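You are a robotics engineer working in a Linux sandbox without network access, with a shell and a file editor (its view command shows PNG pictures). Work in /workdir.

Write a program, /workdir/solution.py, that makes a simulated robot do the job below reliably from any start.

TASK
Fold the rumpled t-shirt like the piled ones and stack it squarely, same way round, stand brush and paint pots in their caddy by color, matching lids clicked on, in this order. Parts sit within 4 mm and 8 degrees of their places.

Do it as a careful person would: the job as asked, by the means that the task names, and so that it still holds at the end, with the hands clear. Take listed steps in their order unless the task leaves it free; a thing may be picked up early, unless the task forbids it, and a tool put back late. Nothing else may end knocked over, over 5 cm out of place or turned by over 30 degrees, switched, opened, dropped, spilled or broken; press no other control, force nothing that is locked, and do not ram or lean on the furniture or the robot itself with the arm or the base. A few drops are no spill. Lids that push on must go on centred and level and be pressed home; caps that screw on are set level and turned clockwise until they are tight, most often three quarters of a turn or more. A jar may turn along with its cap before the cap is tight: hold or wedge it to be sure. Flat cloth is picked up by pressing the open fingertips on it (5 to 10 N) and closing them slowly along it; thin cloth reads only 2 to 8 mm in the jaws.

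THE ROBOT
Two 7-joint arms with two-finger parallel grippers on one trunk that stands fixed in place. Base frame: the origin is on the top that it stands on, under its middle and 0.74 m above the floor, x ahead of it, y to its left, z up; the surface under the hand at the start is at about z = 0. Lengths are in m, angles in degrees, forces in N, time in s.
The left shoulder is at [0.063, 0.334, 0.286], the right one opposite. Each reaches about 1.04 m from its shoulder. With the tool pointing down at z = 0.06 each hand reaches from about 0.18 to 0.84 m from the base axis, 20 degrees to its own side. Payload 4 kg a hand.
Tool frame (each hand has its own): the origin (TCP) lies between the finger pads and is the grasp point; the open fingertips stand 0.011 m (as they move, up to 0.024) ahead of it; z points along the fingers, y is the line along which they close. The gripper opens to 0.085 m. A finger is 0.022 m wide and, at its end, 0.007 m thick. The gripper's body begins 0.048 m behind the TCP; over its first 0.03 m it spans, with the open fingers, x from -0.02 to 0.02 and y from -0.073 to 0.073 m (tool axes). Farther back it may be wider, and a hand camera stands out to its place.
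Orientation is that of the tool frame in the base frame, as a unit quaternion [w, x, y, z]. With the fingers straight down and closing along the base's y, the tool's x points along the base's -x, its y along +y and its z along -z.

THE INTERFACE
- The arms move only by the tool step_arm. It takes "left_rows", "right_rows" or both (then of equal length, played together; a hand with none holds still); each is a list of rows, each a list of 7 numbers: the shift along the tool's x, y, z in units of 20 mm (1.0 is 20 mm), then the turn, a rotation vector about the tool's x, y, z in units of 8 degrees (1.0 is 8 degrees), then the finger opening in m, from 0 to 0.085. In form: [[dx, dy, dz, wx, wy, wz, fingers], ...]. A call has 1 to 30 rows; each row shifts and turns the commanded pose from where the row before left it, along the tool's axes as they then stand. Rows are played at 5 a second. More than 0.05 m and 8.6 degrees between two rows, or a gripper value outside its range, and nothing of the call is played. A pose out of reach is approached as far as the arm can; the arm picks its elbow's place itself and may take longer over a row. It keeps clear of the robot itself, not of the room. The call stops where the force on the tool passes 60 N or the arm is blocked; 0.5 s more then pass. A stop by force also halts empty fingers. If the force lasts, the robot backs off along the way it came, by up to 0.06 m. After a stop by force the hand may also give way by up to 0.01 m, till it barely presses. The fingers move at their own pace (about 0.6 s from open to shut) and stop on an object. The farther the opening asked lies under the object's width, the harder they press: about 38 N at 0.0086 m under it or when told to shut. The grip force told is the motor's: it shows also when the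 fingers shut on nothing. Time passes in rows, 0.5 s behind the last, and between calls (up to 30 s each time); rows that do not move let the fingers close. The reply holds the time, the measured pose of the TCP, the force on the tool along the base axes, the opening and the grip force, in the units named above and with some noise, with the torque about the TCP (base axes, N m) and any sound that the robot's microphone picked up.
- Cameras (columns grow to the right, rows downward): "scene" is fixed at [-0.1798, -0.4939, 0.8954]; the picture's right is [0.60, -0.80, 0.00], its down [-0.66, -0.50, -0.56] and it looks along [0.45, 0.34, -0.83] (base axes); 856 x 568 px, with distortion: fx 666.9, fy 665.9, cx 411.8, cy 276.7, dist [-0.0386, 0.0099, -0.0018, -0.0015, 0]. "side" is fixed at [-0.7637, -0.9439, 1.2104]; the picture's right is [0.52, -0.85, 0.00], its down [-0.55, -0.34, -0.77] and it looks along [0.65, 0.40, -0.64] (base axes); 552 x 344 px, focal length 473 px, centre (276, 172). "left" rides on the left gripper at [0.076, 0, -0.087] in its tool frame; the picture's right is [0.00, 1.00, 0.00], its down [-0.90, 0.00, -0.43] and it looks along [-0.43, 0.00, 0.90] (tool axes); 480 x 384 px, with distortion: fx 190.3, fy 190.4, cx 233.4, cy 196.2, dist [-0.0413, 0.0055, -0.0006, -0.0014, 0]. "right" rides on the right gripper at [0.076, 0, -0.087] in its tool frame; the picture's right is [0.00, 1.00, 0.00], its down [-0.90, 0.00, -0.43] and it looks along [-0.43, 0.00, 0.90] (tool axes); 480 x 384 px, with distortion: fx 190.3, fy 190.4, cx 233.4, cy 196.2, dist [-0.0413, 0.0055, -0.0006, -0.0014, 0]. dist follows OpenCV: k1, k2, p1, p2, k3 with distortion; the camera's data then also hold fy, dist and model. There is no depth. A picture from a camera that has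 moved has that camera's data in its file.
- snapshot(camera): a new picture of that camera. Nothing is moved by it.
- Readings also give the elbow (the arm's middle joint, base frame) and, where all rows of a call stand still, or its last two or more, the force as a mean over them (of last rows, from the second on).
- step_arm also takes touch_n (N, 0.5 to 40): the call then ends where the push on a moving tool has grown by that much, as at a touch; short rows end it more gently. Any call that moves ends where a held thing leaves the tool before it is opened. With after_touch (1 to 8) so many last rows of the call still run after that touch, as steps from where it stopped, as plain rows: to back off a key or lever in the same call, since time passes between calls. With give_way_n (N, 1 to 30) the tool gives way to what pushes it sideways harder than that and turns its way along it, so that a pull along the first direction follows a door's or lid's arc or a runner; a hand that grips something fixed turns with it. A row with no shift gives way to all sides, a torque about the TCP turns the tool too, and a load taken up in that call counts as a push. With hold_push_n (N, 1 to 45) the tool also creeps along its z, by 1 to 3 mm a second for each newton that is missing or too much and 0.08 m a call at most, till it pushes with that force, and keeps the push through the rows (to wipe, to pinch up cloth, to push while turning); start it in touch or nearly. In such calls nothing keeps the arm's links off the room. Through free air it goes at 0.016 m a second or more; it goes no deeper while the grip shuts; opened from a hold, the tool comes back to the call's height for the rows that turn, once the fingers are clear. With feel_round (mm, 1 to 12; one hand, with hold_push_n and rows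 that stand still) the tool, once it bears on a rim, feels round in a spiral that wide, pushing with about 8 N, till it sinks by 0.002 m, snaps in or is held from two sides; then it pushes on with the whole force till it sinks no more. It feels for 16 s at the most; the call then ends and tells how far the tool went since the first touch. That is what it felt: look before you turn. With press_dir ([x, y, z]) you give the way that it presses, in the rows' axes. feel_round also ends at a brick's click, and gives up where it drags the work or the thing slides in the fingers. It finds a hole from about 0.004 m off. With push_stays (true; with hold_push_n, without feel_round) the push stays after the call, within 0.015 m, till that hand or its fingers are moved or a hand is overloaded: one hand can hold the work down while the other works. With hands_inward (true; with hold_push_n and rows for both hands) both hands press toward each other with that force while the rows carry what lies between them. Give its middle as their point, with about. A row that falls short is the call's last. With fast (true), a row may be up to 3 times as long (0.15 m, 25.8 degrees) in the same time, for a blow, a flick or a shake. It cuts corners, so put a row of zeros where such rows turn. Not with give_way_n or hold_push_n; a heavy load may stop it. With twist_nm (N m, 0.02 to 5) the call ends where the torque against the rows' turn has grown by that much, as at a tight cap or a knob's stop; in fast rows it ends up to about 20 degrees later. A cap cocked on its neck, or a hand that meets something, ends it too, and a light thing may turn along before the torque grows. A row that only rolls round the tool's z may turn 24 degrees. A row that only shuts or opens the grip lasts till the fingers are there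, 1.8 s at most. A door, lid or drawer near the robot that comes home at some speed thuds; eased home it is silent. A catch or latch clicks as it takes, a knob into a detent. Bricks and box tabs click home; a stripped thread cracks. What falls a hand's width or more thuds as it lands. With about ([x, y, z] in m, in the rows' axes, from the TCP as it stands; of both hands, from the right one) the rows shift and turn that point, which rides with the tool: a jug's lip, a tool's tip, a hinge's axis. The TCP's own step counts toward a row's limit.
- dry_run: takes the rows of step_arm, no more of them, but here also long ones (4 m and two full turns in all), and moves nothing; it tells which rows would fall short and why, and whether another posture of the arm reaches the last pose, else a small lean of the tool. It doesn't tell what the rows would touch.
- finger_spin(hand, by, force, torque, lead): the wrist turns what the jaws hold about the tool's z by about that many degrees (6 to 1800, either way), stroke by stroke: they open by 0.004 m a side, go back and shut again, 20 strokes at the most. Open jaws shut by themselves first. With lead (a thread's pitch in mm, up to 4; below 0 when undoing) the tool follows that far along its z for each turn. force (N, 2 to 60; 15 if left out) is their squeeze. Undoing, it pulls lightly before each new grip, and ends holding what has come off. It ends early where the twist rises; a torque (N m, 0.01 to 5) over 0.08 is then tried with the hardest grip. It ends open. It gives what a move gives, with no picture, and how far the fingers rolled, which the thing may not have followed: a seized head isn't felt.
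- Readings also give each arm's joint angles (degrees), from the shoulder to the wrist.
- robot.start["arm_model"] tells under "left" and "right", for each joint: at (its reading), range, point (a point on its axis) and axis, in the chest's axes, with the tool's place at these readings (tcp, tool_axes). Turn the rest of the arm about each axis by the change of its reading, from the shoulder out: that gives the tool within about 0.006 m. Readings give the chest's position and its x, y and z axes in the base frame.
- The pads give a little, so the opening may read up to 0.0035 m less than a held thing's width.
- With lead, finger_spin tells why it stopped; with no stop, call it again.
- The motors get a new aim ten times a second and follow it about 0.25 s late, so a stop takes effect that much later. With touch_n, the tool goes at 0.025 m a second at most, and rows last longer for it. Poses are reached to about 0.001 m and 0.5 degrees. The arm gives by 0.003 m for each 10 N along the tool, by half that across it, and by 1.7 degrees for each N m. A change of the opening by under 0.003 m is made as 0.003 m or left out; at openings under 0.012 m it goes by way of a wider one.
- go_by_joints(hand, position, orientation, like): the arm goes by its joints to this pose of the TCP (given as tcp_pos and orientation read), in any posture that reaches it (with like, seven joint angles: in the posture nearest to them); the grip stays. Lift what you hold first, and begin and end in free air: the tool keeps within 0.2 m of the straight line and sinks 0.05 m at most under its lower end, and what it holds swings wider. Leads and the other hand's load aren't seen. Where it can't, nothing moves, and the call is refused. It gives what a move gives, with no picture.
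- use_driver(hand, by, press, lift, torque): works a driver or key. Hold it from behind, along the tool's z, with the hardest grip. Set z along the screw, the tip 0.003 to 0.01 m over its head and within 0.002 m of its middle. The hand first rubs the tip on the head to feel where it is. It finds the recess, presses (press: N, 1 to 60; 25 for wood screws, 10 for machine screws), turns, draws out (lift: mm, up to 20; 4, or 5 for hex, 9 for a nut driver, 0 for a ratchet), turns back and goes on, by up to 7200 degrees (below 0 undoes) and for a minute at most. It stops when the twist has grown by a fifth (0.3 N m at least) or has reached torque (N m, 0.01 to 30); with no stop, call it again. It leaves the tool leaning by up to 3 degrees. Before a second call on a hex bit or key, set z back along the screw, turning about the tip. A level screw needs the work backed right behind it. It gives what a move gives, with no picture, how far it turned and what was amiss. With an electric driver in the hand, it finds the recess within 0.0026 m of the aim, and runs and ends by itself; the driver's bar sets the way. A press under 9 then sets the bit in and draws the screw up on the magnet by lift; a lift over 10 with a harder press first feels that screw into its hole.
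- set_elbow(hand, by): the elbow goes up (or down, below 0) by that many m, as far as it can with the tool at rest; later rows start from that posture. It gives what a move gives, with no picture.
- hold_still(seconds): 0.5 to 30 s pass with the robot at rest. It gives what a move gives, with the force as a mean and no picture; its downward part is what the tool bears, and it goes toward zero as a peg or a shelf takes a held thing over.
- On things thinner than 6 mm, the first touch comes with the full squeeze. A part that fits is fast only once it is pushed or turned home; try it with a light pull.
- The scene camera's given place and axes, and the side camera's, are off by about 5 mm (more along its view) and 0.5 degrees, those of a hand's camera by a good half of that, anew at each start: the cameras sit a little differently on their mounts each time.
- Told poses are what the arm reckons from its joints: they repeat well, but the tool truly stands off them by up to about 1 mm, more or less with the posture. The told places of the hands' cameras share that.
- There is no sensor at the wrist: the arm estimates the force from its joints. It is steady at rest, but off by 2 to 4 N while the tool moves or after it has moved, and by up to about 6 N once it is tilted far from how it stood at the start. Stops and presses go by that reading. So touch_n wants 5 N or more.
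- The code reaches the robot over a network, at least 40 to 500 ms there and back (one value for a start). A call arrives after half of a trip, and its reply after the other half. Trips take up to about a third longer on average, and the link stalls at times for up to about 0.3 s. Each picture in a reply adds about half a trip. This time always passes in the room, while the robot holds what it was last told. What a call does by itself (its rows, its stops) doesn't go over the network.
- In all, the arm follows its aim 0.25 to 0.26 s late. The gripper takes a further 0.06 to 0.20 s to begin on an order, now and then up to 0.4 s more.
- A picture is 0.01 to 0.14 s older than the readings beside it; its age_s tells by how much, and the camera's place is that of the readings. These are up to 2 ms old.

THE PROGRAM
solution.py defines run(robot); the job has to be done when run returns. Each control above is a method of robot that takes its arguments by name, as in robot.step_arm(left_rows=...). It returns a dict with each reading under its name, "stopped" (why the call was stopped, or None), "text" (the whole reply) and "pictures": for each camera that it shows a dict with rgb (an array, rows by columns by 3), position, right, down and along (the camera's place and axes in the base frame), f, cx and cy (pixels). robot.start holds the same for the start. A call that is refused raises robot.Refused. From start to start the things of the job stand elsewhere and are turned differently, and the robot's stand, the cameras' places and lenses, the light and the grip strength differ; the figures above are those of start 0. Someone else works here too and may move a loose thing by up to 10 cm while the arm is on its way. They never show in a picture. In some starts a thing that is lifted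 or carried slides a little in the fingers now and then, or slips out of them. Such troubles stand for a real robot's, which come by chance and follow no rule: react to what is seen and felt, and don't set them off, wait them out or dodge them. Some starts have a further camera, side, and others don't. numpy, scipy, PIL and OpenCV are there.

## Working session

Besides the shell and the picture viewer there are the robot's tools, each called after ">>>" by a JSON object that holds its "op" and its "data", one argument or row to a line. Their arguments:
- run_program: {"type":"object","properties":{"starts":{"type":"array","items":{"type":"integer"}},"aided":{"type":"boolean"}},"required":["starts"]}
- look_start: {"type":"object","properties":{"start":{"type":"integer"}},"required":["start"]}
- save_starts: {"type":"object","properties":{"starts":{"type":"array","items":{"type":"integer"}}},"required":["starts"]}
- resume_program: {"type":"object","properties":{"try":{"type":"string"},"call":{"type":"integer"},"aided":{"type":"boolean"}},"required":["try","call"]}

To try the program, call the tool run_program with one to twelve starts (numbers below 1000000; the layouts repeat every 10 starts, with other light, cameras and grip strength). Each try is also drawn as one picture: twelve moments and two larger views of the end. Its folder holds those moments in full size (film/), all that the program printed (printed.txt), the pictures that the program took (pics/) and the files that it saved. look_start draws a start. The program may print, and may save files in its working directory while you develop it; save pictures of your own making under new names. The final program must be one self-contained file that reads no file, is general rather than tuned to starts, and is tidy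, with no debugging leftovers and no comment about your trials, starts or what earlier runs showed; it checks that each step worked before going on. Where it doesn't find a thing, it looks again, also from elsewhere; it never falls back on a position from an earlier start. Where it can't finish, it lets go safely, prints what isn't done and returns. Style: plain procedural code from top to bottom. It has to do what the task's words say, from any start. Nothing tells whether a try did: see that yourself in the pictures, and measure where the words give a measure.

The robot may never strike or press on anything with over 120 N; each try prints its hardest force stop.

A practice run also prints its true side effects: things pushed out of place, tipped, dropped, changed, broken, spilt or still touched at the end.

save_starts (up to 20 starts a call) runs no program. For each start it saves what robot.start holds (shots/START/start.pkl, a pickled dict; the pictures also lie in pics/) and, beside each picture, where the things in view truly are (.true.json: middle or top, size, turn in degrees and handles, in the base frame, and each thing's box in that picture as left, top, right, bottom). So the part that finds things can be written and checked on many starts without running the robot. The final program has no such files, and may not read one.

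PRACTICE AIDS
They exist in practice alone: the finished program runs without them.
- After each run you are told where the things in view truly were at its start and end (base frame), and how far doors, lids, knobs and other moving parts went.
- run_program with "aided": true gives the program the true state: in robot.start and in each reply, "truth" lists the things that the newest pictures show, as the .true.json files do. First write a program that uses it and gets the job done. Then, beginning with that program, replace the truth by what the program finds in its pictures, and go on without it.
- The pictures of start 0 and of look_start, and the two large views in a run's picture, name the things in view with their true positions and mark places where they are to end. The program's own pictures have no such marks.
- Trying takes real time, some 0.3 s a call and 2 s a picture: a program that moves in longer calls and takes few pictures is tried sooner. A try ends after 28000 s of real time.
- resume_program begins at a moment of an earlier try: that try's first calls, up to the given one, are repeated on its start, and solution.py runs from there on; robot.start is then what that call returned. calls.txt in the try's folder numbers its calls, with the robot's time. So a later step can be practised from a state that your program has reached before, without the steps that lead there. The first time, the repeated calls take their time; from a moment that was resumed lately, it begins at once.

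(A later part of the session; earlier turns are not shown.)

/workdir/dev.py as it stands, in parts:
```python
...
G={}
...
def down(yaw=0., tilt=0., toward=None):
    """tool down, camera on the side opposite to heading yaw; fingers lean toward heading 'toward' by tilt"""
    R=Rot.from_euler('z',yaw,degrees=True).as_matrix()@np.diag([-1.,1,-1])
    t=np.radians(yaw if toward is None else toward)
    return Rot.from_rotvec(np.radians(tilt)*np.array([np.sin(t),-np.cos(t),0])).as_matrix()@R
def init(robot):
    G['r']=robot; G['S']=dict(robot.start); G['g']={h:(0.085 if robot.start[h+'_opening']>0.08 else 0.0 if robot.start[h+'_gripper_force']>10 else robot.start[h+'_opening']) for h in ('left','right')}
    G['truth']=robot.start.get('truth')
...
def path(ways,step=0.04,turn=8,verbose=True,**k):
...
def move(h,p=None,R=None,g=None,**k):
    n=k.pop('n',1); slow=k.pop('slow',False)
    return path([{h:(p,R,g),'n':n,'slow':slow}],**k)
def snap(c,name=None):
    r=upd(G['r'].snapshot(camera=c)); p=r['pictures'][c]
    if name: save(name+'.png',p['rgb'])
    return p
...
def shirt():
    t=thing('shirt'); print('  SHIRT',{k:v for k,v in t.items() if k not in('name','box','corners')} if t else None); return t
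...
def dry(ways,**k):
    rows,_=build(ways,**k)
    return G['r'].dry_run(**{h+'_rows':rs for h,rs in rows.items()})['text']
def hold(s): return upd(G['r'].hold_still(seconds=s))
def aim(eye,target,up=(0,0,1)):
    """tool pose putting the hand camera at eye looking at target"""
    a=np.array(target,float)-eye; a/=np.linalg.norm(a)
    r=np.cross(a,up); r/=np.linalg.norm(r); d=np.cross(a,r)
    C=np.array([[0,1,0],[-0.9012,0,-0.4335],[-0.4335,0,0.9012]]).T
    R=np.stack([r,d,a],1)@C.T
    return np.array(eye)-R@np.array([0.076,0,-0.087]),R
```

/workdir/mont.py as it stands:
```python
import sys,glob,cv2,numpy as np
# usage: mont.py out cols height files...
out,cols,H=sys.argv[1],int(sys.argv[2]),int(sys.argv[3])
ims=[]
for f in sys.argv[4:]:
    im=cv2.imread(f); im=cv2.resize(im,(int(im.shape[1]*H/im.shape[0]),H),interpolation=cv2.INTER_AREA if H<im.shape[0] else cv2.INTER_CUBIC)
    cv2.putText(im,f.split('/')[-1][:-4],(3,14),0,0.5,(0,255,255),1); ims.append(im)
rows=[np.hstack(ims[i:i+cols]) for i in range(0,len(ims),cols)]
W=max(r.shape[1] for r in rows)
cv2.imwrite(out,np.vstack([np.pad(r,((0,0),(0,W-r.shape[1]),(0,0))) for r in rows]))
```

View /workdir/v/m.png

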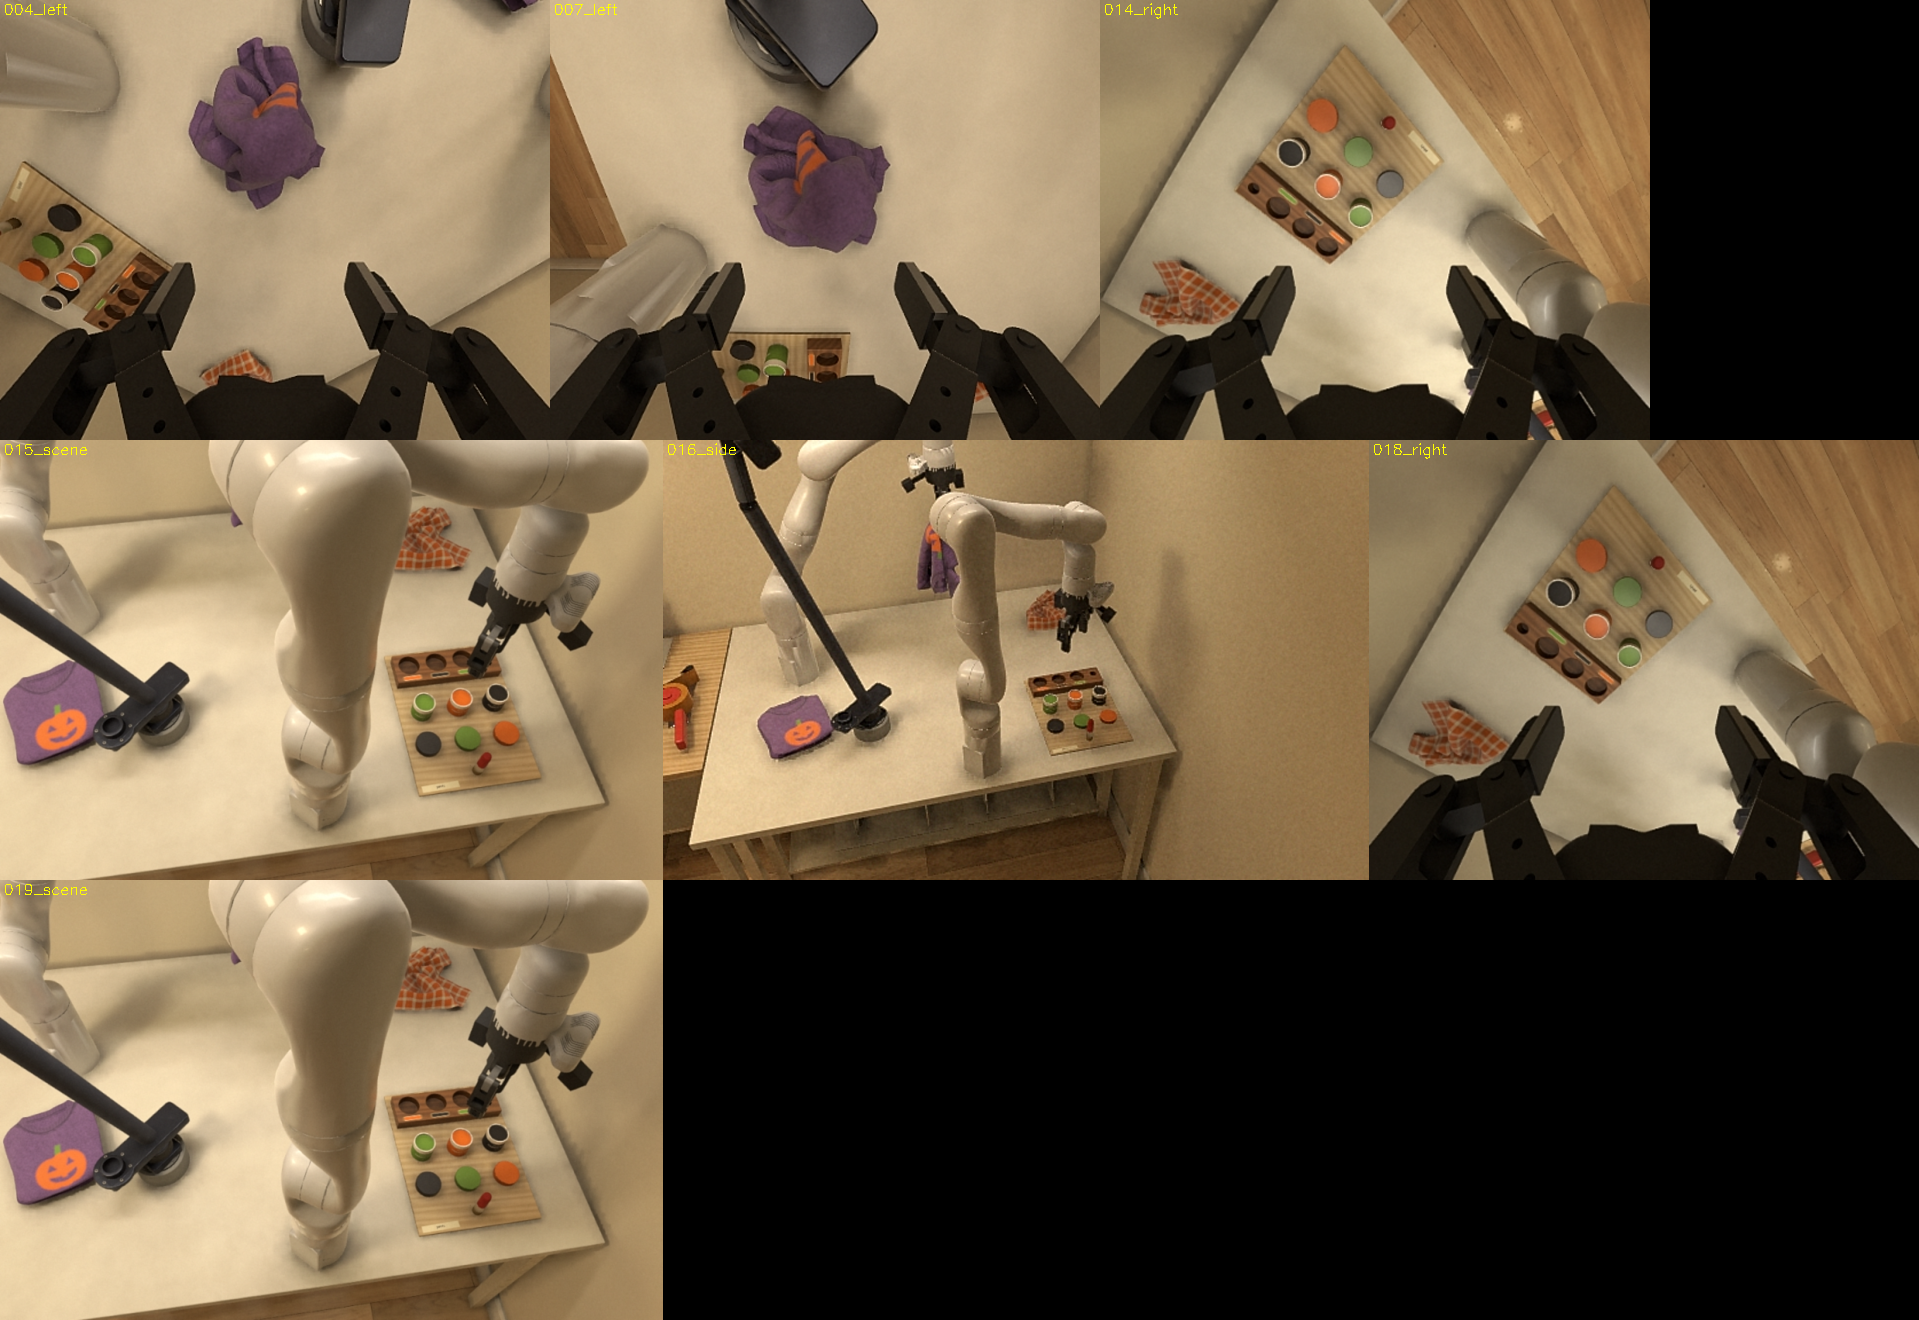

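```bash
cd /workdir; which gcc cc g++ clang tcc; python3 -c "import numba" ; pip list 2>/dev/null | head -30; cat > solution.py <<'EOF'
import sys; sys.path.insert(0,'/workdir')
from dev import *
def calib():
    move('left',[0.35,0.05,0.06],down(0))
    for g in (0.085,0.07,0.055,0.04,0.025,0.012,0.0):
        move('left',[0.35,0.05,0.034],g=g,verbose=False)
        r=move('left',[0.35,0.05,0.0],step=0.003,touch_n=6)
        r=hold(0.5); print(g,r['left_opening'],r['left_tcp_pos'],r['left_mean force'])
    move('left',[0.35,0.05,0.3],g=0.085)
    move('left',[0.2,0.05,0.3],down(-30))
    snap('left')
    move('left',[0.1,0.13,0.3],down(-60))
    snap('left')
    move('left',[-0.03,0.16,0.3],down(-100))
    snap('left')
    move('left',[-0.13,0.17,0.25],down(-130))
    snap('left')
    move('left',[-0.15,0.15,0.15],down(-45))
    snap('left')
    move('left',[-0.17,0.13,0.15],down(45))
    snap('left')
    move('left',[-0.13,0.16,0.08],down(45),g=0.0)
    move('left',[-0.13,0.16,0.03],step=0.003,touch_n=5)
    r=hold(0.5); print(r['left_tcp_pos'],r['left_mean force'])
    snap('left')
    move('left',[-0.13,0.16,0.2])
    print(G['truth'])
def sleeves():
    t=shirt(); a=np.array(t['own_corners'][2]); b=np.array(t['own_corners'][3])
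    move('right',[0.42,-0.3,0.25],down(-90))
    move('left',[b[0]+0.05,b[1],0.25],down(0))
    move('left',[b[0]+0.01,b[1],0.2],down(90),g=0.05)
    move('left',[b[0]+0.012,b[1],0.05],down(90),g=0.05)
    move('right',[a[0]+0.05,a[1],0.2],down(-179),g=0.05)
    move('right',[a[0]-0.01,a[1],0.05])
    path([{'left':([b[0]+0.012,b[1],0.019],),'right':([a[0]-0.01,a[1],0.019],)}],step=0.01)
    path([{'left':([b[0]+0.012,b[1],0.022],None,0.0),'right':([a[0]-0.01,a[1],0.022],None,0.0),'n':5,'slow':True}])
    path([{'left':([0.15,-0.05,0.3],),'right':([0.4,-0.15,0.3],)},{'left':([0.15,0.0,0.42],),'right':([0.42,-0.27,0.42],)}])
    snap('scene');snap('side');shirt()
    path([{'left':([0.2,0.08,0.3],),'right':([0.49,-0.21,0.3],)},{'left':([0.33,0.25,0.035],),'right':([0.63,-0.05,0.035],)}])
    snap('scene');snap('side');shirt()
    path([{'left':(None,None,0.05),'right':(None,None,0.05)}])
    path([{'left':([0.3,0.1,0.3],down(45),0.085),'right':([0.55,-0.3,0.3],down(-90),0.085)}])
    snap('left');snap('scene');snap('side');shirt()
def chain():
    t=shirt(); a=np.array(t['own_corners'][2])
    move('left',[a[0]-0.01,a[1],0.15],down(0),g=0.05)
    move('left',[a[0]-0.01,a[1],0.019],step=0.02)
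    move('left',[a[0]-0.01,a[1],0.022],g=0.0,n=5,slow=True)
    move('left',[0.4,-0.1,0.58],down(0,40,-50))
    hold(1)
    snap('scene');snap('side');shirt()
    p,R=aim(np.array([0.42,-0.45,0.33]),[0.4,-0.1,0.3])
    print(dry([{'right':(p,R)}]))
    move('left',[0.25,0.2,0.06],down(0))
    snap('scene');snap('side');shirt()
def run(robot):
    init(robot)
    k=int(os.getcwd().split('start')[-1])
    print('wall',time.time())
    {0:calib,6:sleeves,16:sleeves,8:chain}[k]()
    print('wall',time.time())
EOF
```

```text
which: no gcc in (/usr/local/sbin:/usr/local/bin:/usr/sbin:/usr/bin:/sbin:/bin)
which: no cc in (/usr/local/sbin:/usr/local/bin:/usr/sbin:/usr/bin:/sbin:/bin)
which: no g++ in (/usr/local/sbin:/usr/local/bin:/usr/sbin:/usr/bin:/sbin:/bin)
which: no clang in (/usr/local/sbin:/usr/local/bin:/usr/sbin:/usr/bin:/sbin:/bin)
which: no tcc in (/usr/local/sbin:/usr/local/bin:/usr/sbin:/usr/bin:/sbin:/bin)
Traceback (most recent call last):
  File "<string>", line 1, in <module>
    import numba
ModuleNotFoundError: No module named 'numba'
```

>>> {"op": "run_program", "data": {
  "starts": [0,6,8,16],
  "aided": true
}}

```text
start 0: the program ran to its end; ended at 64 s after 40 calls; force stops 0; side effects: none; picture: runs/005_start0/film.png
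truly, at the start (base frame, m): purple t-shirt middle [0.14, -0.099, 0.032], its own corners (two of the hem, then the upper outer ends) [[0.094, -0.18, 0.004], [0.162, -0.13, 0.001], [0.242, -0.096, 0.003], [0.052, -0.063, 0.009]], the middle of its top edge [0.165, -0.012, 0.01], 22% lying open; orange paint pot middle [0.364, -0.435, 0.028], turned -45.0 degrees; black paint pot middle [0.415, -0.486, 0.028], turned -45.0 degrees; green paint pot middle [0.313, -0.384, 0.028], turned -45.0 degrees; stencil brush middle [0.272, -0.527, 0.042], turned -45.0 degrees; orange pot lid middle [0.37, -0.537, 0.012], turned -45.0 degrees; black pot lid middle [0.262, -0.429, 0.012], turned -45.0 degrees; green pot lid middle [0.316, -0.483, 0.012], turned -45.0 degrees; paint caddy middle [0.428, -0.371, 0.018], turned -45.0 degrees; paint board middle [0.357, -0.442, 0.003], turned -45.0 degrees; orange napkin middle [0.737, -0.148, 0.014], its own corners [[0.801, -0.157, 0.001], [0.782, -0.065, 0.004], [0.633, -0.167, 0.001], [0.773, -0.258, 0.001]], 34% lying open
truly, at the end (base frame, m): purple t-shirt middle [0.14, -0.099, 0.032], its own corners (two of the hem, then the upper outer ends) [[0.094, -0.18, 0.004], [0.162, -0.13, 0.001], [0.242, -0.096, 0.003], [0.052, -0.063, 0.009]], the middle of its top edge [0.165, -0.012, 0.01], 22% lying open; orange paint pot middle [0.364, -0.435, 0.028], turned -45.0 degrees; black paint pot middle [0.415, -0.486, 0.028], turned -45.0 degrees; green paint pot middle [0.313, -0.384, 0.028], turned -45.0 degrees; stencil brush middle [0.272, -0.527, 0.042], turned -45.0 degrees; orange pot lid middle [0.37, -0.537, 0.012], turned -45.0 degrees; black pot lid middle [0.262, -0.429, 0.012], turned -45.0 degrees; green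 pot lid middle [0.316, -0.483, 0.012], turned -45.0 degrees; folded purple t-shirt middle [-0.109, 0.174, 0.03], turned -25.0 degrees; folded purple t-shirt middle [-0.114, 0.183, 0.01], turned -28.0 degrees; paint caddy middle [0.428, -0.371, 0.018], turned -45.0 degrees; paint board middle [0.357, -0.442, 0.003], turned -45.0 degrees; red tape gun middle [-0.253, 0.499, 0.029], turned 55.0 degrees
and): the force on the tool changed by as much as was asked; the commanded pose now lies on the row's line, as far along as the tool got"]
[-0.1298, 0.1595, 0.0646] [-0.03, 0.37, 1.92]
  t=63.7 rt=4 left at [-0.13   0.161  0.2  ] err [ 0.3  0.7 -0.1] 0.1 F [1.0, -0.5, 0.0] open 0.0 29.2 q [124.9, 1.5, -13.2, 127.4, 0.4, 50.8, -3.0]
[{'name': 'purple t-shirt', 'centre': [0.14, -0.099, 0.032], 'corners': [[0.132, -0.201, 0.005], [0.248, -0.108, 0.011], [0.156, -0.008, 0.009], [0.038, -0.066, 0.008]], 'top_z': 0.115, 'own_corners': [[0.094, -0.18, 0.004], [0.162, -0.13, 0.001], [0.242, -0.096, 0.003], [0.052, -0.063, 0.009]], 'lies_open': 0.22, 'neck': [0.165, -0.012, 0.01]}, {'name': 'orange paint pot', 'centre': [0.364, -0.435, 0.028], 'size': [0.04, 0.04, 0.044], 'yaw': -45.0, 'tilt': 0, 'foot_top_z': [0.006, 0.05]}, {'name': 'black paint pot', 'centre': [0.415, -0.486, 0.028], 'size': [0.04, 0.04, 0.044], 'yaw': -45.0, 'tilt': 0, 'foot_top_z': [0.006, 0.05]}, {'name': 'green paint pot', 'centre': [0.313, -0.384, 0.028], 'size': [0.04, 0.04, 0.044], 'yaw': -45.0, 'tilt': 0, 'foot_top_z': [0.006, 0.05]}, {'name': 'stencil brush', 'centre': [0.272, -0.527, 0.042], 'size': [0.018, 0.018, 0.072], 'yaw': -45.0, 'tilt': 0, 'foot_top_z': [0.006, 0.078]}, {'name': 'orange pot lid', 'centre': [0.37, -0.537, 0.012], 'size': [0.047, 0.047, 0.012], 'yaw': -45.0, 'tilt': 0, 'foot_top_z':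 [0.006, 0.018]}, {'name': 'black pot lid', 'centre': [0.262, -0.429, 0.012], 'size': [0.047, 0.047, 0.012], 'yaw': -45.0, 'tilt': 0, 'foot_top_z': [0.006, 0.018]}, {'name': 'green pot lid', 'centre': [0.316, -0.483, 0.012], 'size': [0.047, 0.047, 0.012], 'yaw': -45.0, 'tilt': 0, 'foot_top_z': [0.006, 0.018]}, {'name': 'folded purple t-shirt', 'centre': [-0.109, 0.174, 0.03], 'size': [0.18, 0.199, 0.02], 'yaw': -25.0, 'tilt': 0, 'foot_top_z': [0.02, 0.041]}, {'name': 'folded purple t-shirt', 'centre': [-0.114, 0.183, 0.01], 'size': [0.18, 0.199, 0.02], 'yaw': -28.0, 'tilt': 0, 'foot_top_z': [-0.002, 0.022]}, {'name': 'paint caddy', 'centre': [0.428, -0.371, 0.018], 'size': [0.212, 0.064, 0.024], 'yaw': -45.0, 'tilt': 0, 'foot_top_z': [0.006, 0.03]}, {'name': 'paint board', 'centre': [0.357, -0.442, 0.003], 'size': [0.23, 0.3, 0.006], 'yaw': -45.0, 'tilt': 0, 'foot_top_z': [0.0, 0.006]}, {'name': 'red tape gun', 'centre': [-0.253, 0.499, 0.029], 'size': [0.307, 0.125, 0.058], 'yaw': 55.0, 'tilt': 0, 'foot_top_z': [0.0, 0.058], 'handles': [[-0.292, 0.412, 0.029]]}]
wall 1798347382.381013

start 6: the program ran to its end; ended at 22 s after 20 calls; force stops 0; side effects: none; picture: runs/005_start6/film.png
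truly, at the start (base frame, m): purple t-shirt middle [0.175, -0.134, 0.032], its own corners (two of the hem, then the upper outer ends) [[0.129, -0.216, 0.004], [0.197, -0.165, 0.001], [0.278, -0.132, 0.003], [0.088, -0.099, 0.009]], the middle of its top edge [0.2, -0.047, 0.01], 22% lying open; orange paint pot middle [0.4, -0.47, 0.028], turned -45.0 degrees; black paint pot middle [0.45, -0.521, 0.028], turned -45.0 degrees; green paint pot middle [0.349, -0.419, 0.028], turned -45.0 degrees; stencil brush middle [0.308, -0.562, 0.042], turned -45.0 degrees; orange pot lid middle [0.405, -0.572, 0.012], turned -45.0 degrees; black pot lid middle [0.298, -0.465, 0.012], turned -45.0 degrees; green pot lid middle [0.351, -0.518, 0.012], turned -45.0 degrees; paint caddy middle [0.463, -0.407, 0.018], turned -45.0 degrees; paint board middle [0.392, -0.477, 0.003], turned -45.0 degrees
truly, at the end (base frame, m): purple t-shirt middle [0.175, -0.134, 0.032], its own corners (two of the hem, then the upper outer ends) [[0.129, -0.216, 0.004], [0.197, -0.165, 0.001], [0.278, -0.132, 0.003], [0.088, -0.099, 0.009]], the middle of its top edge [0.2, -0.047, 0.01], 22% lying open; orange paint pot middle [0.4, -0.47, 0.028], turned -45.0 degrees; black paint pot middle [0.45, -0.521, 0.028], turned -45.0 degrees; green paint pot middle [0.349, -0.419, 0.028], turned -45.0 degrees; stencil brush middle [0.308, -0.562, 0.042], turned -45.0 degrees; orange pot lid middle [0.405, -0.572, 0.012], turned -45.0 degrees; black pot lid middle [0.298, -0.465, 0.012], turned -45.0 degrees; green pot lid middle [0.351, -0.518, 0.012], turned -45.0 degrees; paint caddy middle [0.463, -0.407, 0.018], turned -45.0 degrees; paint board middle [0.392, -0.477, 0.003], turned -45.0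 degrees
 -135.5] 0.0 F [0.5, -4.2, -1.2] open 0.0 15.9 q [49.5, 26.9, -3.3, 75.6, 1.5, 77.5, 127.3]
  t=16.6 rt=2 right at [ 0.294 -0.182  0.085] err [-125.6   88.2 -334.7] 0.0 F [2.4, 1.0, -2.1] open 0.0 15.8 q [75.6, 93.4, 127.5, 137.0, -63.6, 117.7, -175.5]
  TXT ['left hand out of reach, approached as far as the arm can: row 1 (row 1: the arm would meet the other arm; short by 0.031 m and 0.0 degrees)', 'right hand out of reach, approached as far as the arm can: row 1 (row 1: joint 6, 7 at its end (1 is at the shoulder); short by 0.035 m and 0.0 degrees)']
  SHIRT {'centre': [0.175, -0.134, 0.032], 'top_z': 0.115, 'own_corners': [[0.129, -0.216, 0.004], [0.197, -0.165, 0.001], [0.278, -0.132, 0.003], [0.088, -0.099, 0.009]], 'lies_open': 0.22, 'neck': [0.2, -0.047, 0.01]}
  t=18.1 rt=2 left at [ 0.347 -0.042  0.287] err [  16.9 -292.2  251.6] 0.3 F [-1.2, -3.8, 1.5] open 0.0 15.9 q [49.7, 23.0, -3.9, 81.2, 1.6, 75.6, 126.4]
  t=18.1 rt=2 right at [ 0.294 -0.182  0.085] err [-335.5 -131.9   50.3] 0.0 F [2.4, 0.9, -2.1] open 0.0 15.7 q [75.6, 93.4, 127.4, 137.0, -63.6, 117.7, -175.5]
  TXT ['right hand out of reach, approached as far as the arm can: row 1 (row 1: the arm would meet the other arm; short by 0.036 m and 0.0 degrees)']
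  SHIRT {'centre': [0.175, -0.134, 0.032], 'top_z': 0.115, 'own_corners': [[0.129, -0.216, 0.004], [0.197, -0.165, 0.001], [0.278, -0.132, 0.003], [0.088, -0.099, 0.009]], 'lies_open': 0.22, 'neck': [0.2, -0.047, 0.01]}
  t=20.1 rt=2 left at [ 0.347 -0.042  0.286] err [ 0.2 -0.1 -0.3] 0.3 F [-1.3, -3.0, 0.3] open 0.0496 0.0 q [49.6, 23.2, -3.9, 81.0, 1.6, 75.8, 126.4]
  t=20.1 rt=2 right at [ 0.294 -0.182  0.085] err [0.  0.1 0. ] 0.0 F [2.4, 0.9, -2.1] open 0.0496 0.1 q [75.6, 93.4, 127.5, 137.0, -63.6, 117.7, -175.5]
  t=21.0 rt=2 left at [ 0.342 -0.026  0.288] err [  41.7 -126.2  -12. ] 40.1 F [-0.3, -2.1, -0.2] open 0.0851 0.1 q [49.4, 21.0, -3.0, 84.1, 1.1, 74.9, 122.5]
  t=21.0 rt=2 right at [ 0.315 -0.195  0.104] err [-235.   105.1 -196.3] 25.8 F [1.5, 0.5, -1.3] open 0.0851 0.0 q [71.4, 90.2, 127.7, 134.1, -62.8, 117.1, -175.3]
  TXT ['right hand out of reach, approached as far as the arm can: row 1 (row 1: joint 6, 7 at its end (1 is at the shoulder); short by 0.01 m and 1.0 degrees)']
  SHIRT {'centre': [0.175, -0.134, 0.032], 'top_z': 0.115, 'own_corners': [[0.129, -0.216, 0.004], [0.197, -0.165, 0.001], [0.278, -0.132, 0.003], [0.088, -0.099, 0.009]], 'lies_open': 0.22, 'neck': [0.2, -0.047, 0.01]}
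wall 1798347330.6633637

start 8: the program ran to its end; ended at 18 s after 11 calls; force stops 0; side effects: tee is still touched; picture: runs/005_start8/film.png
truly, at the start (base frame, m): purple t-shirt middle [0.14, -0.099, 0.032], its own corners (two of the hem, then the upper outer ends) [[0.094, -0.18, 0.004], [0.162, -0.13, 0.001], [0.242, -0.096, 0.003], [0.052, -0.063, 0.009]], the middle of its top edge [0.165, -0.012, 0.01], 22% lying open; orange paint pot middle [0.364, -0.435, 0.028], turned -45.0 degrees; black paint pot middle [0.415, -0.486, 0.028], turned -45.0 degrees; green paint pot middle [0.313, -0.384, 0.028], turned -45.0 degrees; stencil brush middle [0.272, -0.527, 0.042], turned -45.0 degrees; orange pot lid middle [0.37, -0.537, 0.012], turned -45.0 degrees; black pot lid middle [0.262, -0.429, 0.012], turned -45.0 degrees; green pot lid middle [0.316, -0.483, 0.012], turned -45.0 degrees; paint board middle [0.357, -0.442, 0.003], turned -45.0 degrees; paint caddy middle [0.428, -0.371, 0.018], turned -45.0 degrees
truly, at the end (base frame, m): purple t-shirt middle [0.29, 0.071, 0.027], its own corners (two of the hem, then the upper outer ends) [[0.313, -0.073, 0.002], [0.294, 0.069, 0.018], [0.259, 0.199, 0.041], [0.316, 0.037, 0.007]], the middle of its top edge [0.317, 0.063, 0.081], 25% lying open; orange paint pot middle [0.364, -0.435, 0.028], turned -45.0 degrees; black paint pot middle [0.415, -0.486, 0.028], turned -45.0 degrees; green paint pot middle [0.313, -0.384, 0.028], turned -45.0 degrees; stencil brush middle [0.272, -0.527, 0.042], turned -45.0 degrees; orange pot lid middle [0.37, -0.537, 0.012], turned -45.0 degrees; black pot lid middle [0.262, -0.429, 0.012], turned -45.0 degrees; green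 pot lid middle [0.316, -0.483, 0.012], turned -45.0 degrees; paint board middle [0.357, -0.442, 0.003], turned -45.0 degrees; paint caddy middle [0.428, -0.371, 0.018], turned -45.0 degrees; folded purple t-shirt middle [-0.1, 0.181, 0.03], turned -31.0 degrees; folded purple t-shirt middle [-0.104, 0.191, 0.01], turned -34.0 degrees
wall 1798347294.2602124
  SHIRT {'centre': [0.14, -0.099, 0.032], 'top_z': 0.115, 'own_corners': [[0.094, -0.18, 0.004], [0.162, -0.13, 0.001], [0.242, -0.096, 0.003], [0.052, -0.063, 0.009]], 'lies_open': 0.22, 'neck': [0.165, -0.012, 0.01]}
  t=2.4 rt=2 left at [ 0.232 -0.096  0.15 ] err [-0.1  0.1 -0.1] 0.2 F [-0.1, -2.3, -0.2] open 0.0505 0.0 q [65.5, 30.1, -3.6, 97.4, 2.5, 52.7, 109.8]
  t=4.5 rt=5 left at [ 0.232 -0.098  0.022] err [ 0.  -1.9  3.2] 0.3 F [-1.4, -0.6, 5.4] open 0.0505 0.1 q [66.0, 43.1, -2.8, 103.3, 3.3, 33.6, 109.3]
  t=7.3 rt=17 left at [ 0.233 -0.097  0.025] err [ 0.5 -1.4  3.5] 0.2 F [-1.1, -1.2, 10.2] open 0.0034 33.8 q [65.7, 42.6, -3.0, 103.6, 3.3, 33.6, 109.4]
  t=11.0 rt=26 left at [ 0.399 -0.101  0.574] err [-1.3 -0.7 -5.6] 0.4 F [-2.3, -2.9, -2.3] open 0.0034 34.0 q [52.3, 7.6, -0.5, 62.0, 2.1, 70.7, 127.6]
  SHIRT {'centre': [0.373, -0.108, 0.331], 'top_z': 0.573, 'own_corners': [[0.36, -0.165, 0.134], [0.346, -0.078, 0.276], [0.416, -0.109, 0.563], [0.368, -0.07, 0.158]], 'lies_open': 0.12, 'neck': [0.448, -0.132, 0.365]}
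right hand would fall short: row 8, 9, 10, 11, 12, 13, 14, 15, 16, 17 (row 8: joint 6, 7 at its end (1 is at the shoulder); short by 0.003 m and 3.0 degrees; another posture of the arm reaches the last pose)
  t=17.4 rt=26 left at [0.248 0.199 0.061] err [-1.8 -1.   0.6] 0.5 F [-1.2, -2.1, 0.4] open 0.0034 33.4 q [37.2, 21.8, 4.3, 145.0, -9.0, 13.3, 155.6]
  SHIRT {'centre': [0.29, 0.071, 0.027], 'top_z': 0.087, 'own_corners': [[0.313, -0.073, 0.002], [0.294, 0.069, 0.018], [0.259, 0.199, 0.041], [0.316, 0.037, 0.007]], 'lies_open': 0.25, 'neck': [0.317, 0.064, 0.081]}
wall 1798347394.8960884

start 16: the program ran to its end; ended at 16 s after 19 calls; force stops 0; side effects: none; picture: runs/005_start16/film.png
truly, at the start (base frame, m): purple t-shirt middle [0.175, -0.134, 0.032], its own corners (two of the hem, then the upper outer ends) [[0.129, -0.216, 0.004], [0.197, -0.165, 0.001], [0.278, -0.132, 0.003], [0.088, -0.099, 0.009]], the middle of its top edge [0.2, -0.047, 0.01], 22% lying open; orange paint pot middle [0.4, -0.47, 0.028], turned -45.0 degrees; black paint pot middle [0.45, -0.521, 0.028], turned -45.0 degrees; green paint pot middle [0.349, -0.419, 0.028], turned -45.0 degrees; stencil brush middle [0.308, -0.562, 0.042], turned -45.0 degrees; orange pot lid middle [0.405, -0.572, 0.012], turned -45.0 degrees; black pot lid middle [0.298, -0.465, 0.012], turned -45.0 degrees; green pot lid middle [0.351, -0.518, 0.012], turned -45.0 degrees; paint board middle [0.392, -0.477, 0.003], turned -45.0 degrees; paint caddy middle [0.463, -0.407, 0.018], turned -45.0 degrees
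truly, at the end (base frame, m): purple t-shirt middle [0.175, -0.134, 0.032], its own corners (two of the hem, then the upper outer ends) [[0.129, -0.216, 0.004], [0.197, -0.165, 0.001], [0.278, -0.132, 0.003], [0.088, -0.099, 0.009]], the middle of its top edge [0.2, -0.047, 0.01], 22% lying open; orange paint pot middle [0.4, -0.47, 0.028], turned -45.0 degrees; black paint pot middle [0.45, -0.521, 0.028], turned -45.0 degrees; green paint pot middle [0.349, -0.419, 0.028], turned -45.0 degrees; stencil brush middle [0.308, -0.562, 0.042], turned -45.0 degrees; orange pot lid middle [0.405, -0.572, 0.012], turned -45.0 degrees; black pot lid middle [0.298, -0.465, 0.012], turned -45.0 degrees; green pot lid middle [0.351, -0.518, 0.012], turned -45.0 degrees; paint caddy middle [0.463, -0.407, 0.018], turned -45.0 degrees; paint board middle [0.392, -0.477, 0.003], turned -45.0 degrees
'stopped in row 1 (left hand): the arm was blocked (arm near the other arm); the commanded pose is now the measured one']
  SHIRT {'centre': [0.175, -0.134, 0.032], 'top_z': 0.115, 'own_corners': [[0.129, -0.216, 0.004], [0.197, -0.165, 0.001], [0.278, -0.132, 0.003], [0.088, -0.099, 0.009]], 'lies_open': 0.22, 'neck': [0.2, -0.047, 0.01]}
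  STOPPED stopped in row 1 (left hand): the arm was blocked (arm near the other arm); the commanded pose is now the measured one
  t=12.3 rt=2 left at [ 0.352 -0.071  0.362] err [  22.2 -321.4  327.4] 0.0 F [-0.2, 0.1, 1.0] open 0.0 29.2 q [56.1, 25.5, 4.2, 63.3, -1.9, 91.1, 127.2]
  t=12.3 rt=2 right at [ 0.415 -0.408  0.252] err [-214.7 -357.9  217.3] 0.0 F [-0.5, 0.4, 0.0] open 0.0 30.6 q [46.0, 42.1, 100.7, 106.3, -41.3, 85.1, -175.2]
  TXT ['left hand out of reach, approached as far as the arm can: row 1 (row 1: the arm would meet the other arm; short by 0.026 m and 0.0 degrees)', 'right hand out of reach, approached as far as the arm can: row 1 (row 1: the arm would meet the other arm; short by 0.025 m and 0.0 degrees)', 'stops so far: 3', 'stopped in row 1 (left hand): the arm was blocked (arm near the other arm); the commanded pose is now the measured one']
  SHIRT {'centre': [0.175, -0.134, 0.032], 'top_z': 0.115, 'own_corners': [[0.129, -0.216, 0.004], [0.197, -0.165, 0.001], [0.278, -0.132, 0.003], [0.088, -0.099, 0.009]], 'lies_open': 0.22, 'neck': [0.2, -0.047, 0.01]}
  t=13.9 rt=1 left at [ 0.352 -0.071  0.362] err [-0.1 -0.1 -0.1] 0.0 F [-0.3, 0.2, 1.0] open 0.0509 0.0 q [56.1, 25.5, 4.2, 63.3, -1.9, 91.1, 127.2]
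  t=13.9 rt=1 right at [ 0.415 -0.408  0.252] err [0. 0. 0.] 0.0 F [-0.4, 0.4, -0.1] open 0.0509 0.1 q [46.0, 42.1, 100.7, 106.3, -41.3, 85.1, -175.2]
  TXT ['stops so far: 3']
  t=15.2 rt=2 left at [ 0.343 -0.043  0.351] err [  43.3 -142.9   51.5] 37.2 F [0.0, 1.5, 0.3] open 0.0851 0.1 q [55.9, 21.5, 5.2, 71.5, -2.0, 87.2, 121.3]
  t=15.2 rt=2 right at [ 0.416 -0.407  0.252] err [-133.8 -107.4  -47.8] 32.0 F [-1.0, 0.8, 0.1] open 0.0851 0.0 q [46.0, 42.2, 100.6, 106.2, -41.4, 85.2, -175.3]
  TXT ['right hand out of reach, approached as far as the arm can: row 1 (row 1: the arm would meet the other arm; short by 0.029 m and 5.0 degrees)', 'stops so far: 3']
  SHIRT {'centre': [0.175, -0.134, 0.032], 'top_z': 0.115, 'own_corners': [[0.129, -0.216, 0.004], [0.197, -0.165, 0.001], [0.278, -0.132, 0.003], [0.088, -0.099, 0.009]], 'lies_open': 0.22, 'neck': [0.2, -0.047, 0.01]}
wall 1798347323.6763735
```

```bash
cd /workdir; grep -h wall runs/005_start*/printed.txt; grep -v -e TXT -e STOPPED -e '^\[{' runs/005_start0/printed.txt | cut -c1-170 | grep -v 'at \[0.35'; ls runs/005_start0/pics/*.png runs/005_start8/pics/*.png | grep -v 000_; python3 mont.py v/m.png 4 330 $(ls runs/005_start0/pics/*.png | grep -v 000_)
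```

```text
wall 1798347293.7870178
wall 1798347382.381013
wall 1798347294.1666472
wall 1798347323.6763735
wall 1798347292.8983686
wall 1798347330.6633637
wall 1798347294.2602124
wall 1798347394.8960884
wall 1798347293.7870178
0.085 0.0851 [0.3504, 0.0499, 0.0112] [0.74, -0.48, 1.06]
0.07 0.07 [0.3498, 0.0503, 0.0165] [-0.56, -0.24, 2.61]
0.055 0.0552 [0.3498, 0.0499, 0.0203] [0.43, 0.31, 1.18]
0.04 0.04 [0.3503, 0.0494, 0.0227] [0.04, 0.73, 1.48]
0.025 0.0252 [0.3505, 0.0505, 0.0242] [0.22, 0.99, 1.52]
0.012 0.012 [0.3498, 0.0497, 0.0245] [0.71, 0.05, 1.32]
0.0 0.0 [0.3498, 0.0495, 0.0242] [1.48, -0.01, 1.95]
  t=41.5 rt=2 left at [0.199 0.05  0.3  ] err [-0.7 -0.2  0.1] 0.5 F [0.4, -0.2, 1.1] open 0.0851 0.0 q [46.5, 2.7, -17.2, 105.4, 0.5, 72.3, 146.0]
  t=43.6 rt=2 left at [0.1   0.131 0.3  ] err [ 0.2  0.5 -0.2] 0.6 F [0.3, -0.7, 1.5] open 0.0851 0.0 q [54.4, -14.3, -17.7, 119.1, -4.2, 74.3, 170.0]
  t=46.0 rt=2 left at [-0.03   0.159  0.301] err [ 0.  -0.9  1.5] 0.3 F [0.6, -0.3, 0.6] open 0.0851 0.0 q [92.3, -15.9, -17.2, 119.7, -5.1, 75.5, 172.2]
  t=48.2 rt=2 left at [-0.13  0.17  0.25] err [-0.1 -0.1 -0.3] 0.5 F [0.5, 0.0, 1.1] open 0.0851 0.1 q [103.4, -3.5, -33.7, 120.6, -2.1, 62.7, 174.0]
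  t=51.9 rt=3 left at [-0.15   0.15   0.151] err [-0.3  0.3  0.7] 0.5 F [0.8, -0.4, 1.7] open 0.0851 0.0 q [112.6, 12.2, -30.6, 129.2, 9.5, 40.3, 74.9]
  t=55.6 rt=4 left at [-0.171  0.129  0.149] err [-0.6 -0.7 -0.5] 0.5 F [0.2, -0.8, 0.3] open 0.0851 0.0 q [131.0, 14.0, -9.0, 124.7, 2.9, 41.7, -7.1]
  t=58.0 rt=2 left at [-0.13  0.16  0.08] err [ 0.2 -0.4 -0.2] 0.5 F [-0.8, -0.8, 2.0] open 0.0 29.9 q [131.5, 19.9, -7.7, 139.1, 7.1, 21.2, -10.0]
  t=60.3 rt=3 left at [-0.13   0.16   0.064] err [ 0.4 -0.4 34.4] 0.1 F [-0.4, 0.2, 2.8] open 0.0 27.7 q [132.6, 22.9, -6.4, 140.1, 8.3, 17.1, -11.1]
[-0.1298, 0.1595, 0.0646] [-0.03, 0.37, 1.92]
  t=63.7 rt=4 left at [-0.13   0.161  0.2  ] err [ 0.3  0.7 -0.1] 0.1 F [1.0, -0.5, 0.0] open 0.0 29.2 q [124.9, 1.5, -13.2, 127.4, 0.4, 50.8, -3.0]
wall 1798347382.381013
runs/005_start0/pics/032_left.png
runs/005_start0/pics/034_left.png
runs/005_start0/pics/036_left.png
runs/005_start0/pics/039_left.png
runs/005_start0/pics/041_left.png
runs/005_start0/pics/044_left.png
runs/005_start0/pics/049_left.png
runs/005_start8/pics/008_scene.png
runs/005_start8/pics/009_side.png
runs/005_start8/pics/012_scene.png
runs/005_start8/pics/013_side.png
```

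View /workdir/v/m.png

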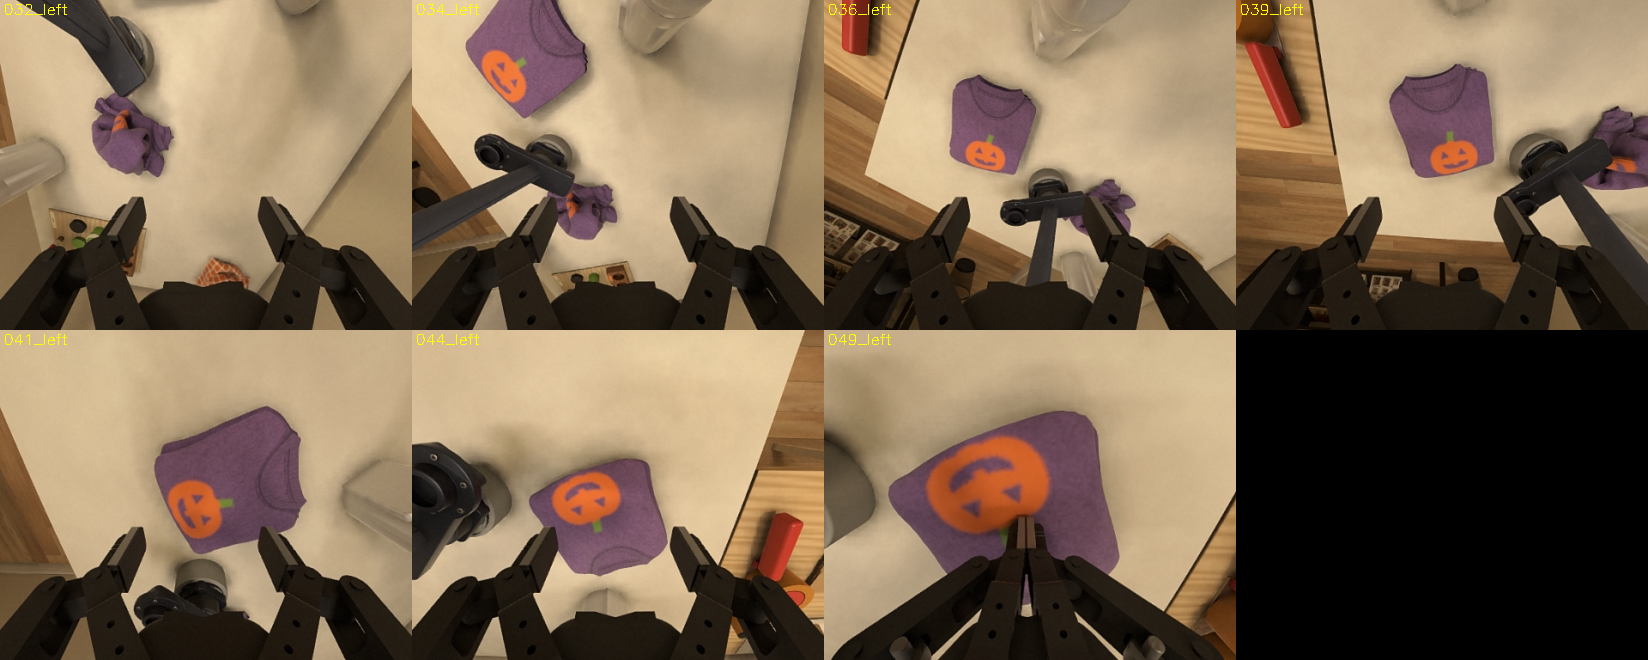

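```bash
cd /workdir; cat > dev.py <<'EOF'
import numpy as np, time, os, sys, cv2, builtins
from scipy.spatial.transform import Rotation as Rot
from lib import *
np.set_printoptions(precision=3, suppress=True, linewidth=200)
G={}
def log(*a):
    with open('log.txt','a') as f: builtins.print(*a,file=f)
BASE={'left':np.array([0.06,0.33]),'right':np.array([0.06,-0.33])}
def quatR(q): return Rot.from_quat([q[1],q[2],q[3],q[0]]).as_matrix()
def Rquat(R):
    q=Rot.from_matrix(R).as_quat(); return [float(q[3]),float(q[0]),float(q[1]),float(q[2])]
def dirv(a): return np.array([np.cos(np.radians(a)),np.sin(np.radians(a))])
def ang(v): return np.degrees(np.arctan2(v[1],v[0]))
def toolR(s):
    return Rot.from_rotvec(np.radians([s[5],-s[4],0])).as_matrix()@Rot.from_euler('z',s[3],degrees=True).as_matrix()@np.diag([-1.,1,-1])
def heading(h,p):
    a=ang(np.array(p[:2])-BASE[h])
    return (a+225)%360-225 if h=='left' else (a+135)%360-135
def state(h):
    S=G['S']; p=np.array(S[h+'_tcp_pos']); R=quatR(S[h+'_orientation']); z=R[:,2]
    t=np.degrees(np.arccos(np.clip(-z[2],-1,1))); lean=z[:2]/max(np.hypot(*z[:2]),1e-9)*t
    R0=Rot.from_rotvec(np.radians([lean[1],-lean[0],0])).as_matrix().T@R
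    yaw=ang(-R0[:2,0]); q=S[h+'_joint angles']
    guess=heading(h,p)+180+(q[6] if h=='right' else -q[6])
    if h in G['yaw']: guess=G['yaw'][h]
    yaw+=360*np.round((guess-yaw)/360)
    return np.array([*p,yaw,*lean,G['g'][h]])
def init(robot):
    G['r']=robot; G['S']=dict(robot.start); G['yaw']={}
    G['g']={h:(0.085 if robot.start[h+'_opening']>0.08 else 0.0 if robot.start[h+'_opening']<0.012 else robot.start[h+'_opening']) for h in ('left','right')}
    G['truth']=robot.start.get('truth'); G['n']=0
def upd(r):
    G['S'].update(r); G['n']+=1
    if r.get('truth'): G['truth']=r['truth']
    return r
def W(p=None,yaw=None,g=None,lean=None,z=None):
    s=np.full(7,np.nan)
    if p is not None: s[:len(p)]=p
    if z is not None: s[2]=z
    if yaw is not None: s[3]=yaw
    if lean is not None: s[4:6]=lean
    if g is not None: s[6]=g
    return s
def row(a,b):
    Ra,Rb=toolR(a),toolR(b)
    return [float(x) for x in [*(Ra.T@(b[:3]-a[:3])/0.02),*(Rot.from_matrix(Ra.T@Rb).as_rotvec(degrees=True)/8),b[6]]]
def build(ways,step=0.04,turn=8):
    hands=[h for h in ('left','right') if any(h in w for w in ways)]
    cur={h:state(h) for h in hands}; rows={h:[] for h in hands}
    for w in ways:
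        nxt={h:np.where(np.isnan(w[h]),cur[h],w[h]) if h in w else cur[h] for h in hands}
        n=w.get('n',1)
        for h in hands:
            d=nxt[h]-cur[h]
            n=max(n,int(np.ceil(np.linalg.norm(d[:3])/w.get('step',step)-1e-6)),int(np.ceil(np.linalg.norm(d[3:6])/turn-1e-6)))
        for h in hands:
            ss=np.linspace(cur[h],nxt[h],n+1)
            if not w.get('slow'): ss[:,6]=nxt[h][6]
            rows[h]+=[row(a,b) for a,b in zip(ss,ss[1:])]
        cur=nxt
    return rows,cur
def path(*ways,step=0.04,turn=8,**k):
    rows,cur=build(ways,step,turn)
    n=len(next(iter(rows.values()))); t=time.time()
    for i in range(0,n,30):
        r=upd(G['r'].step_arm(**{h+'_rows':rs[i:i+30] for h,rs in rows.items()},**k))
        for h in rows: G['yaw'].pop(h,None)
        if r['stopped']: log('  STOPPED',r['stopped'][:90]); break
    for h in rows:
        G['g'][h]=cur[h][6]; s=state(h); e=s-cur[h]
        log(f"#{G['n']} t={r['time_s']} rt={time.time()-t:.0f} {h[0]} {s[:3]} y{s[3]:.0f} err {np.round(e[:3]*1000)} {np.linalg.norm(e[3:6]):.0f} F {r[h+'_wrist_force']} o {r[h+'_opening']} {r[h+'_gripper_force']} q {np.round(r[h+'_joint angles']).astype(int)}")
    extra=[l[:170] for l in r['text'].split('\n') if not l.startswith(('left_','right_','chest','time_s','stop')) and 'allow a turn' not in l]
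    if extra: log('  TXT',extra)
    return r
def move(h,p=None,yaw=None,g=None,lean=None,z=None,n=1,slow=False,**k):
    return path({h:W(p,yaw,g,lean,z),'n':n,'slow':slow},**k)
def snap(c):
    r=upd(G['r'].snapshot(camera=c)); return r['pictures'][c]
def thing(name):
    for t in G['truth'] or []:
        if t['name']==name: return t
def shirt():
    t=thing('purple t-shirt'); log('  SHIRT',{k:v for k,v in t.items() if k not in('name','box','corners')} if t else None); return t
def dry(*ways,**k):
    rows,_=build(ways,**k)
    return G['r'].dry_run(**{h+'_rows':rs for h,rs in rows.items()})['text']
def hold(s): return upd(G['r'].hold_still(seconds=s))
def tip(g): return np.interp(g,[0,0.012,0.025,0.04,0.055,0.07,0.085],[0.0242,0.0245,0.0242,0.0227,0.0203,0.0165,0.0112])
def pinch(pts,g=0.05,press=0.001,z0=0.,n=4):
    """hands are above their points"""
    path({h:W(p[:2],z=z0+tip(g)+0.012,g=g) for h,p in pts.items()},{**{h:W(z=z0+tip(g)-press) for h in pts},'step':0.007},
         *[{h:W(z=z0+tip(k)-press,g=k) for h in pts} for k in np.linspace(g,0,n+1)[1:]],{**{h:W() for h in pts},'n':1})
def startno(): return int(os.getcwd().split('start')[-1].split('_')[0])
EOF
cat > solution.py <<'EOF'
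import sys; sys.path.insert(0,'/workdir')
from dev import *
def uv(u,v,z=None):
    p=[(u+v)/2**.5,(v-u)/2**.5]
    return p if z is None else p+[z]
def run(robot):
    init(robot); k=startno()
    t=shirt(); a=np.array(t['own_corners'][2]); b=np.array(t['own_corners'][3])
    path({'right':W([0.42,-0.3,0.25],180,0.05),'left':W([b[0]+0.06,b[1],0.25],0 ,0.05)})
    path({'right':W([a[0]-0.01,a[1],0.15]),'left':W([b[0]+0.012,b[1],0.15],0)})
    pinch({'left':b+[0.012,0,0],'right':a-[0.01,0,0]})
    path({'left':W([0.15,-0.05,0.3]),'right':W([0.38,-0.15,0.3])},{'left':W(uv(0.07,0.12,0.42),yaw=45),'right':W(uv(0.44,0.12,0.42),yaw=225)})
    snap('scene');snap('side');shirt()
    for u in (0.46,0.48):
        move('right',uv(u,0.12)); hold(0.5); snap('side'); shirt()
    path({'left':W(uv(0.07,0.07,0.37)),'right':W(uv(0.48,0.07,0.37))},{'left':W(uv(0.07,0.42,0.035)),'right':W(uv(0.48,0.42,0.035))})
    snap('side');shirt()
    path({'left':W(g=0.04),'right':W(g=0.04)})
    path({'left':W(z=0.15),'right':W(z=0.15)},{'left':W(uv(0.27,0.28,0.3),45,0.085),'right':W([0.45,-0.4,0.3],180,0.085)})
    snap('left');snap('scene');snap('side');shirt()
    move('left',uv(0.27,0.25,0.15),lean=-20*dirv(45))
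    snap('left')
EOF
```

```text
(no output)
```

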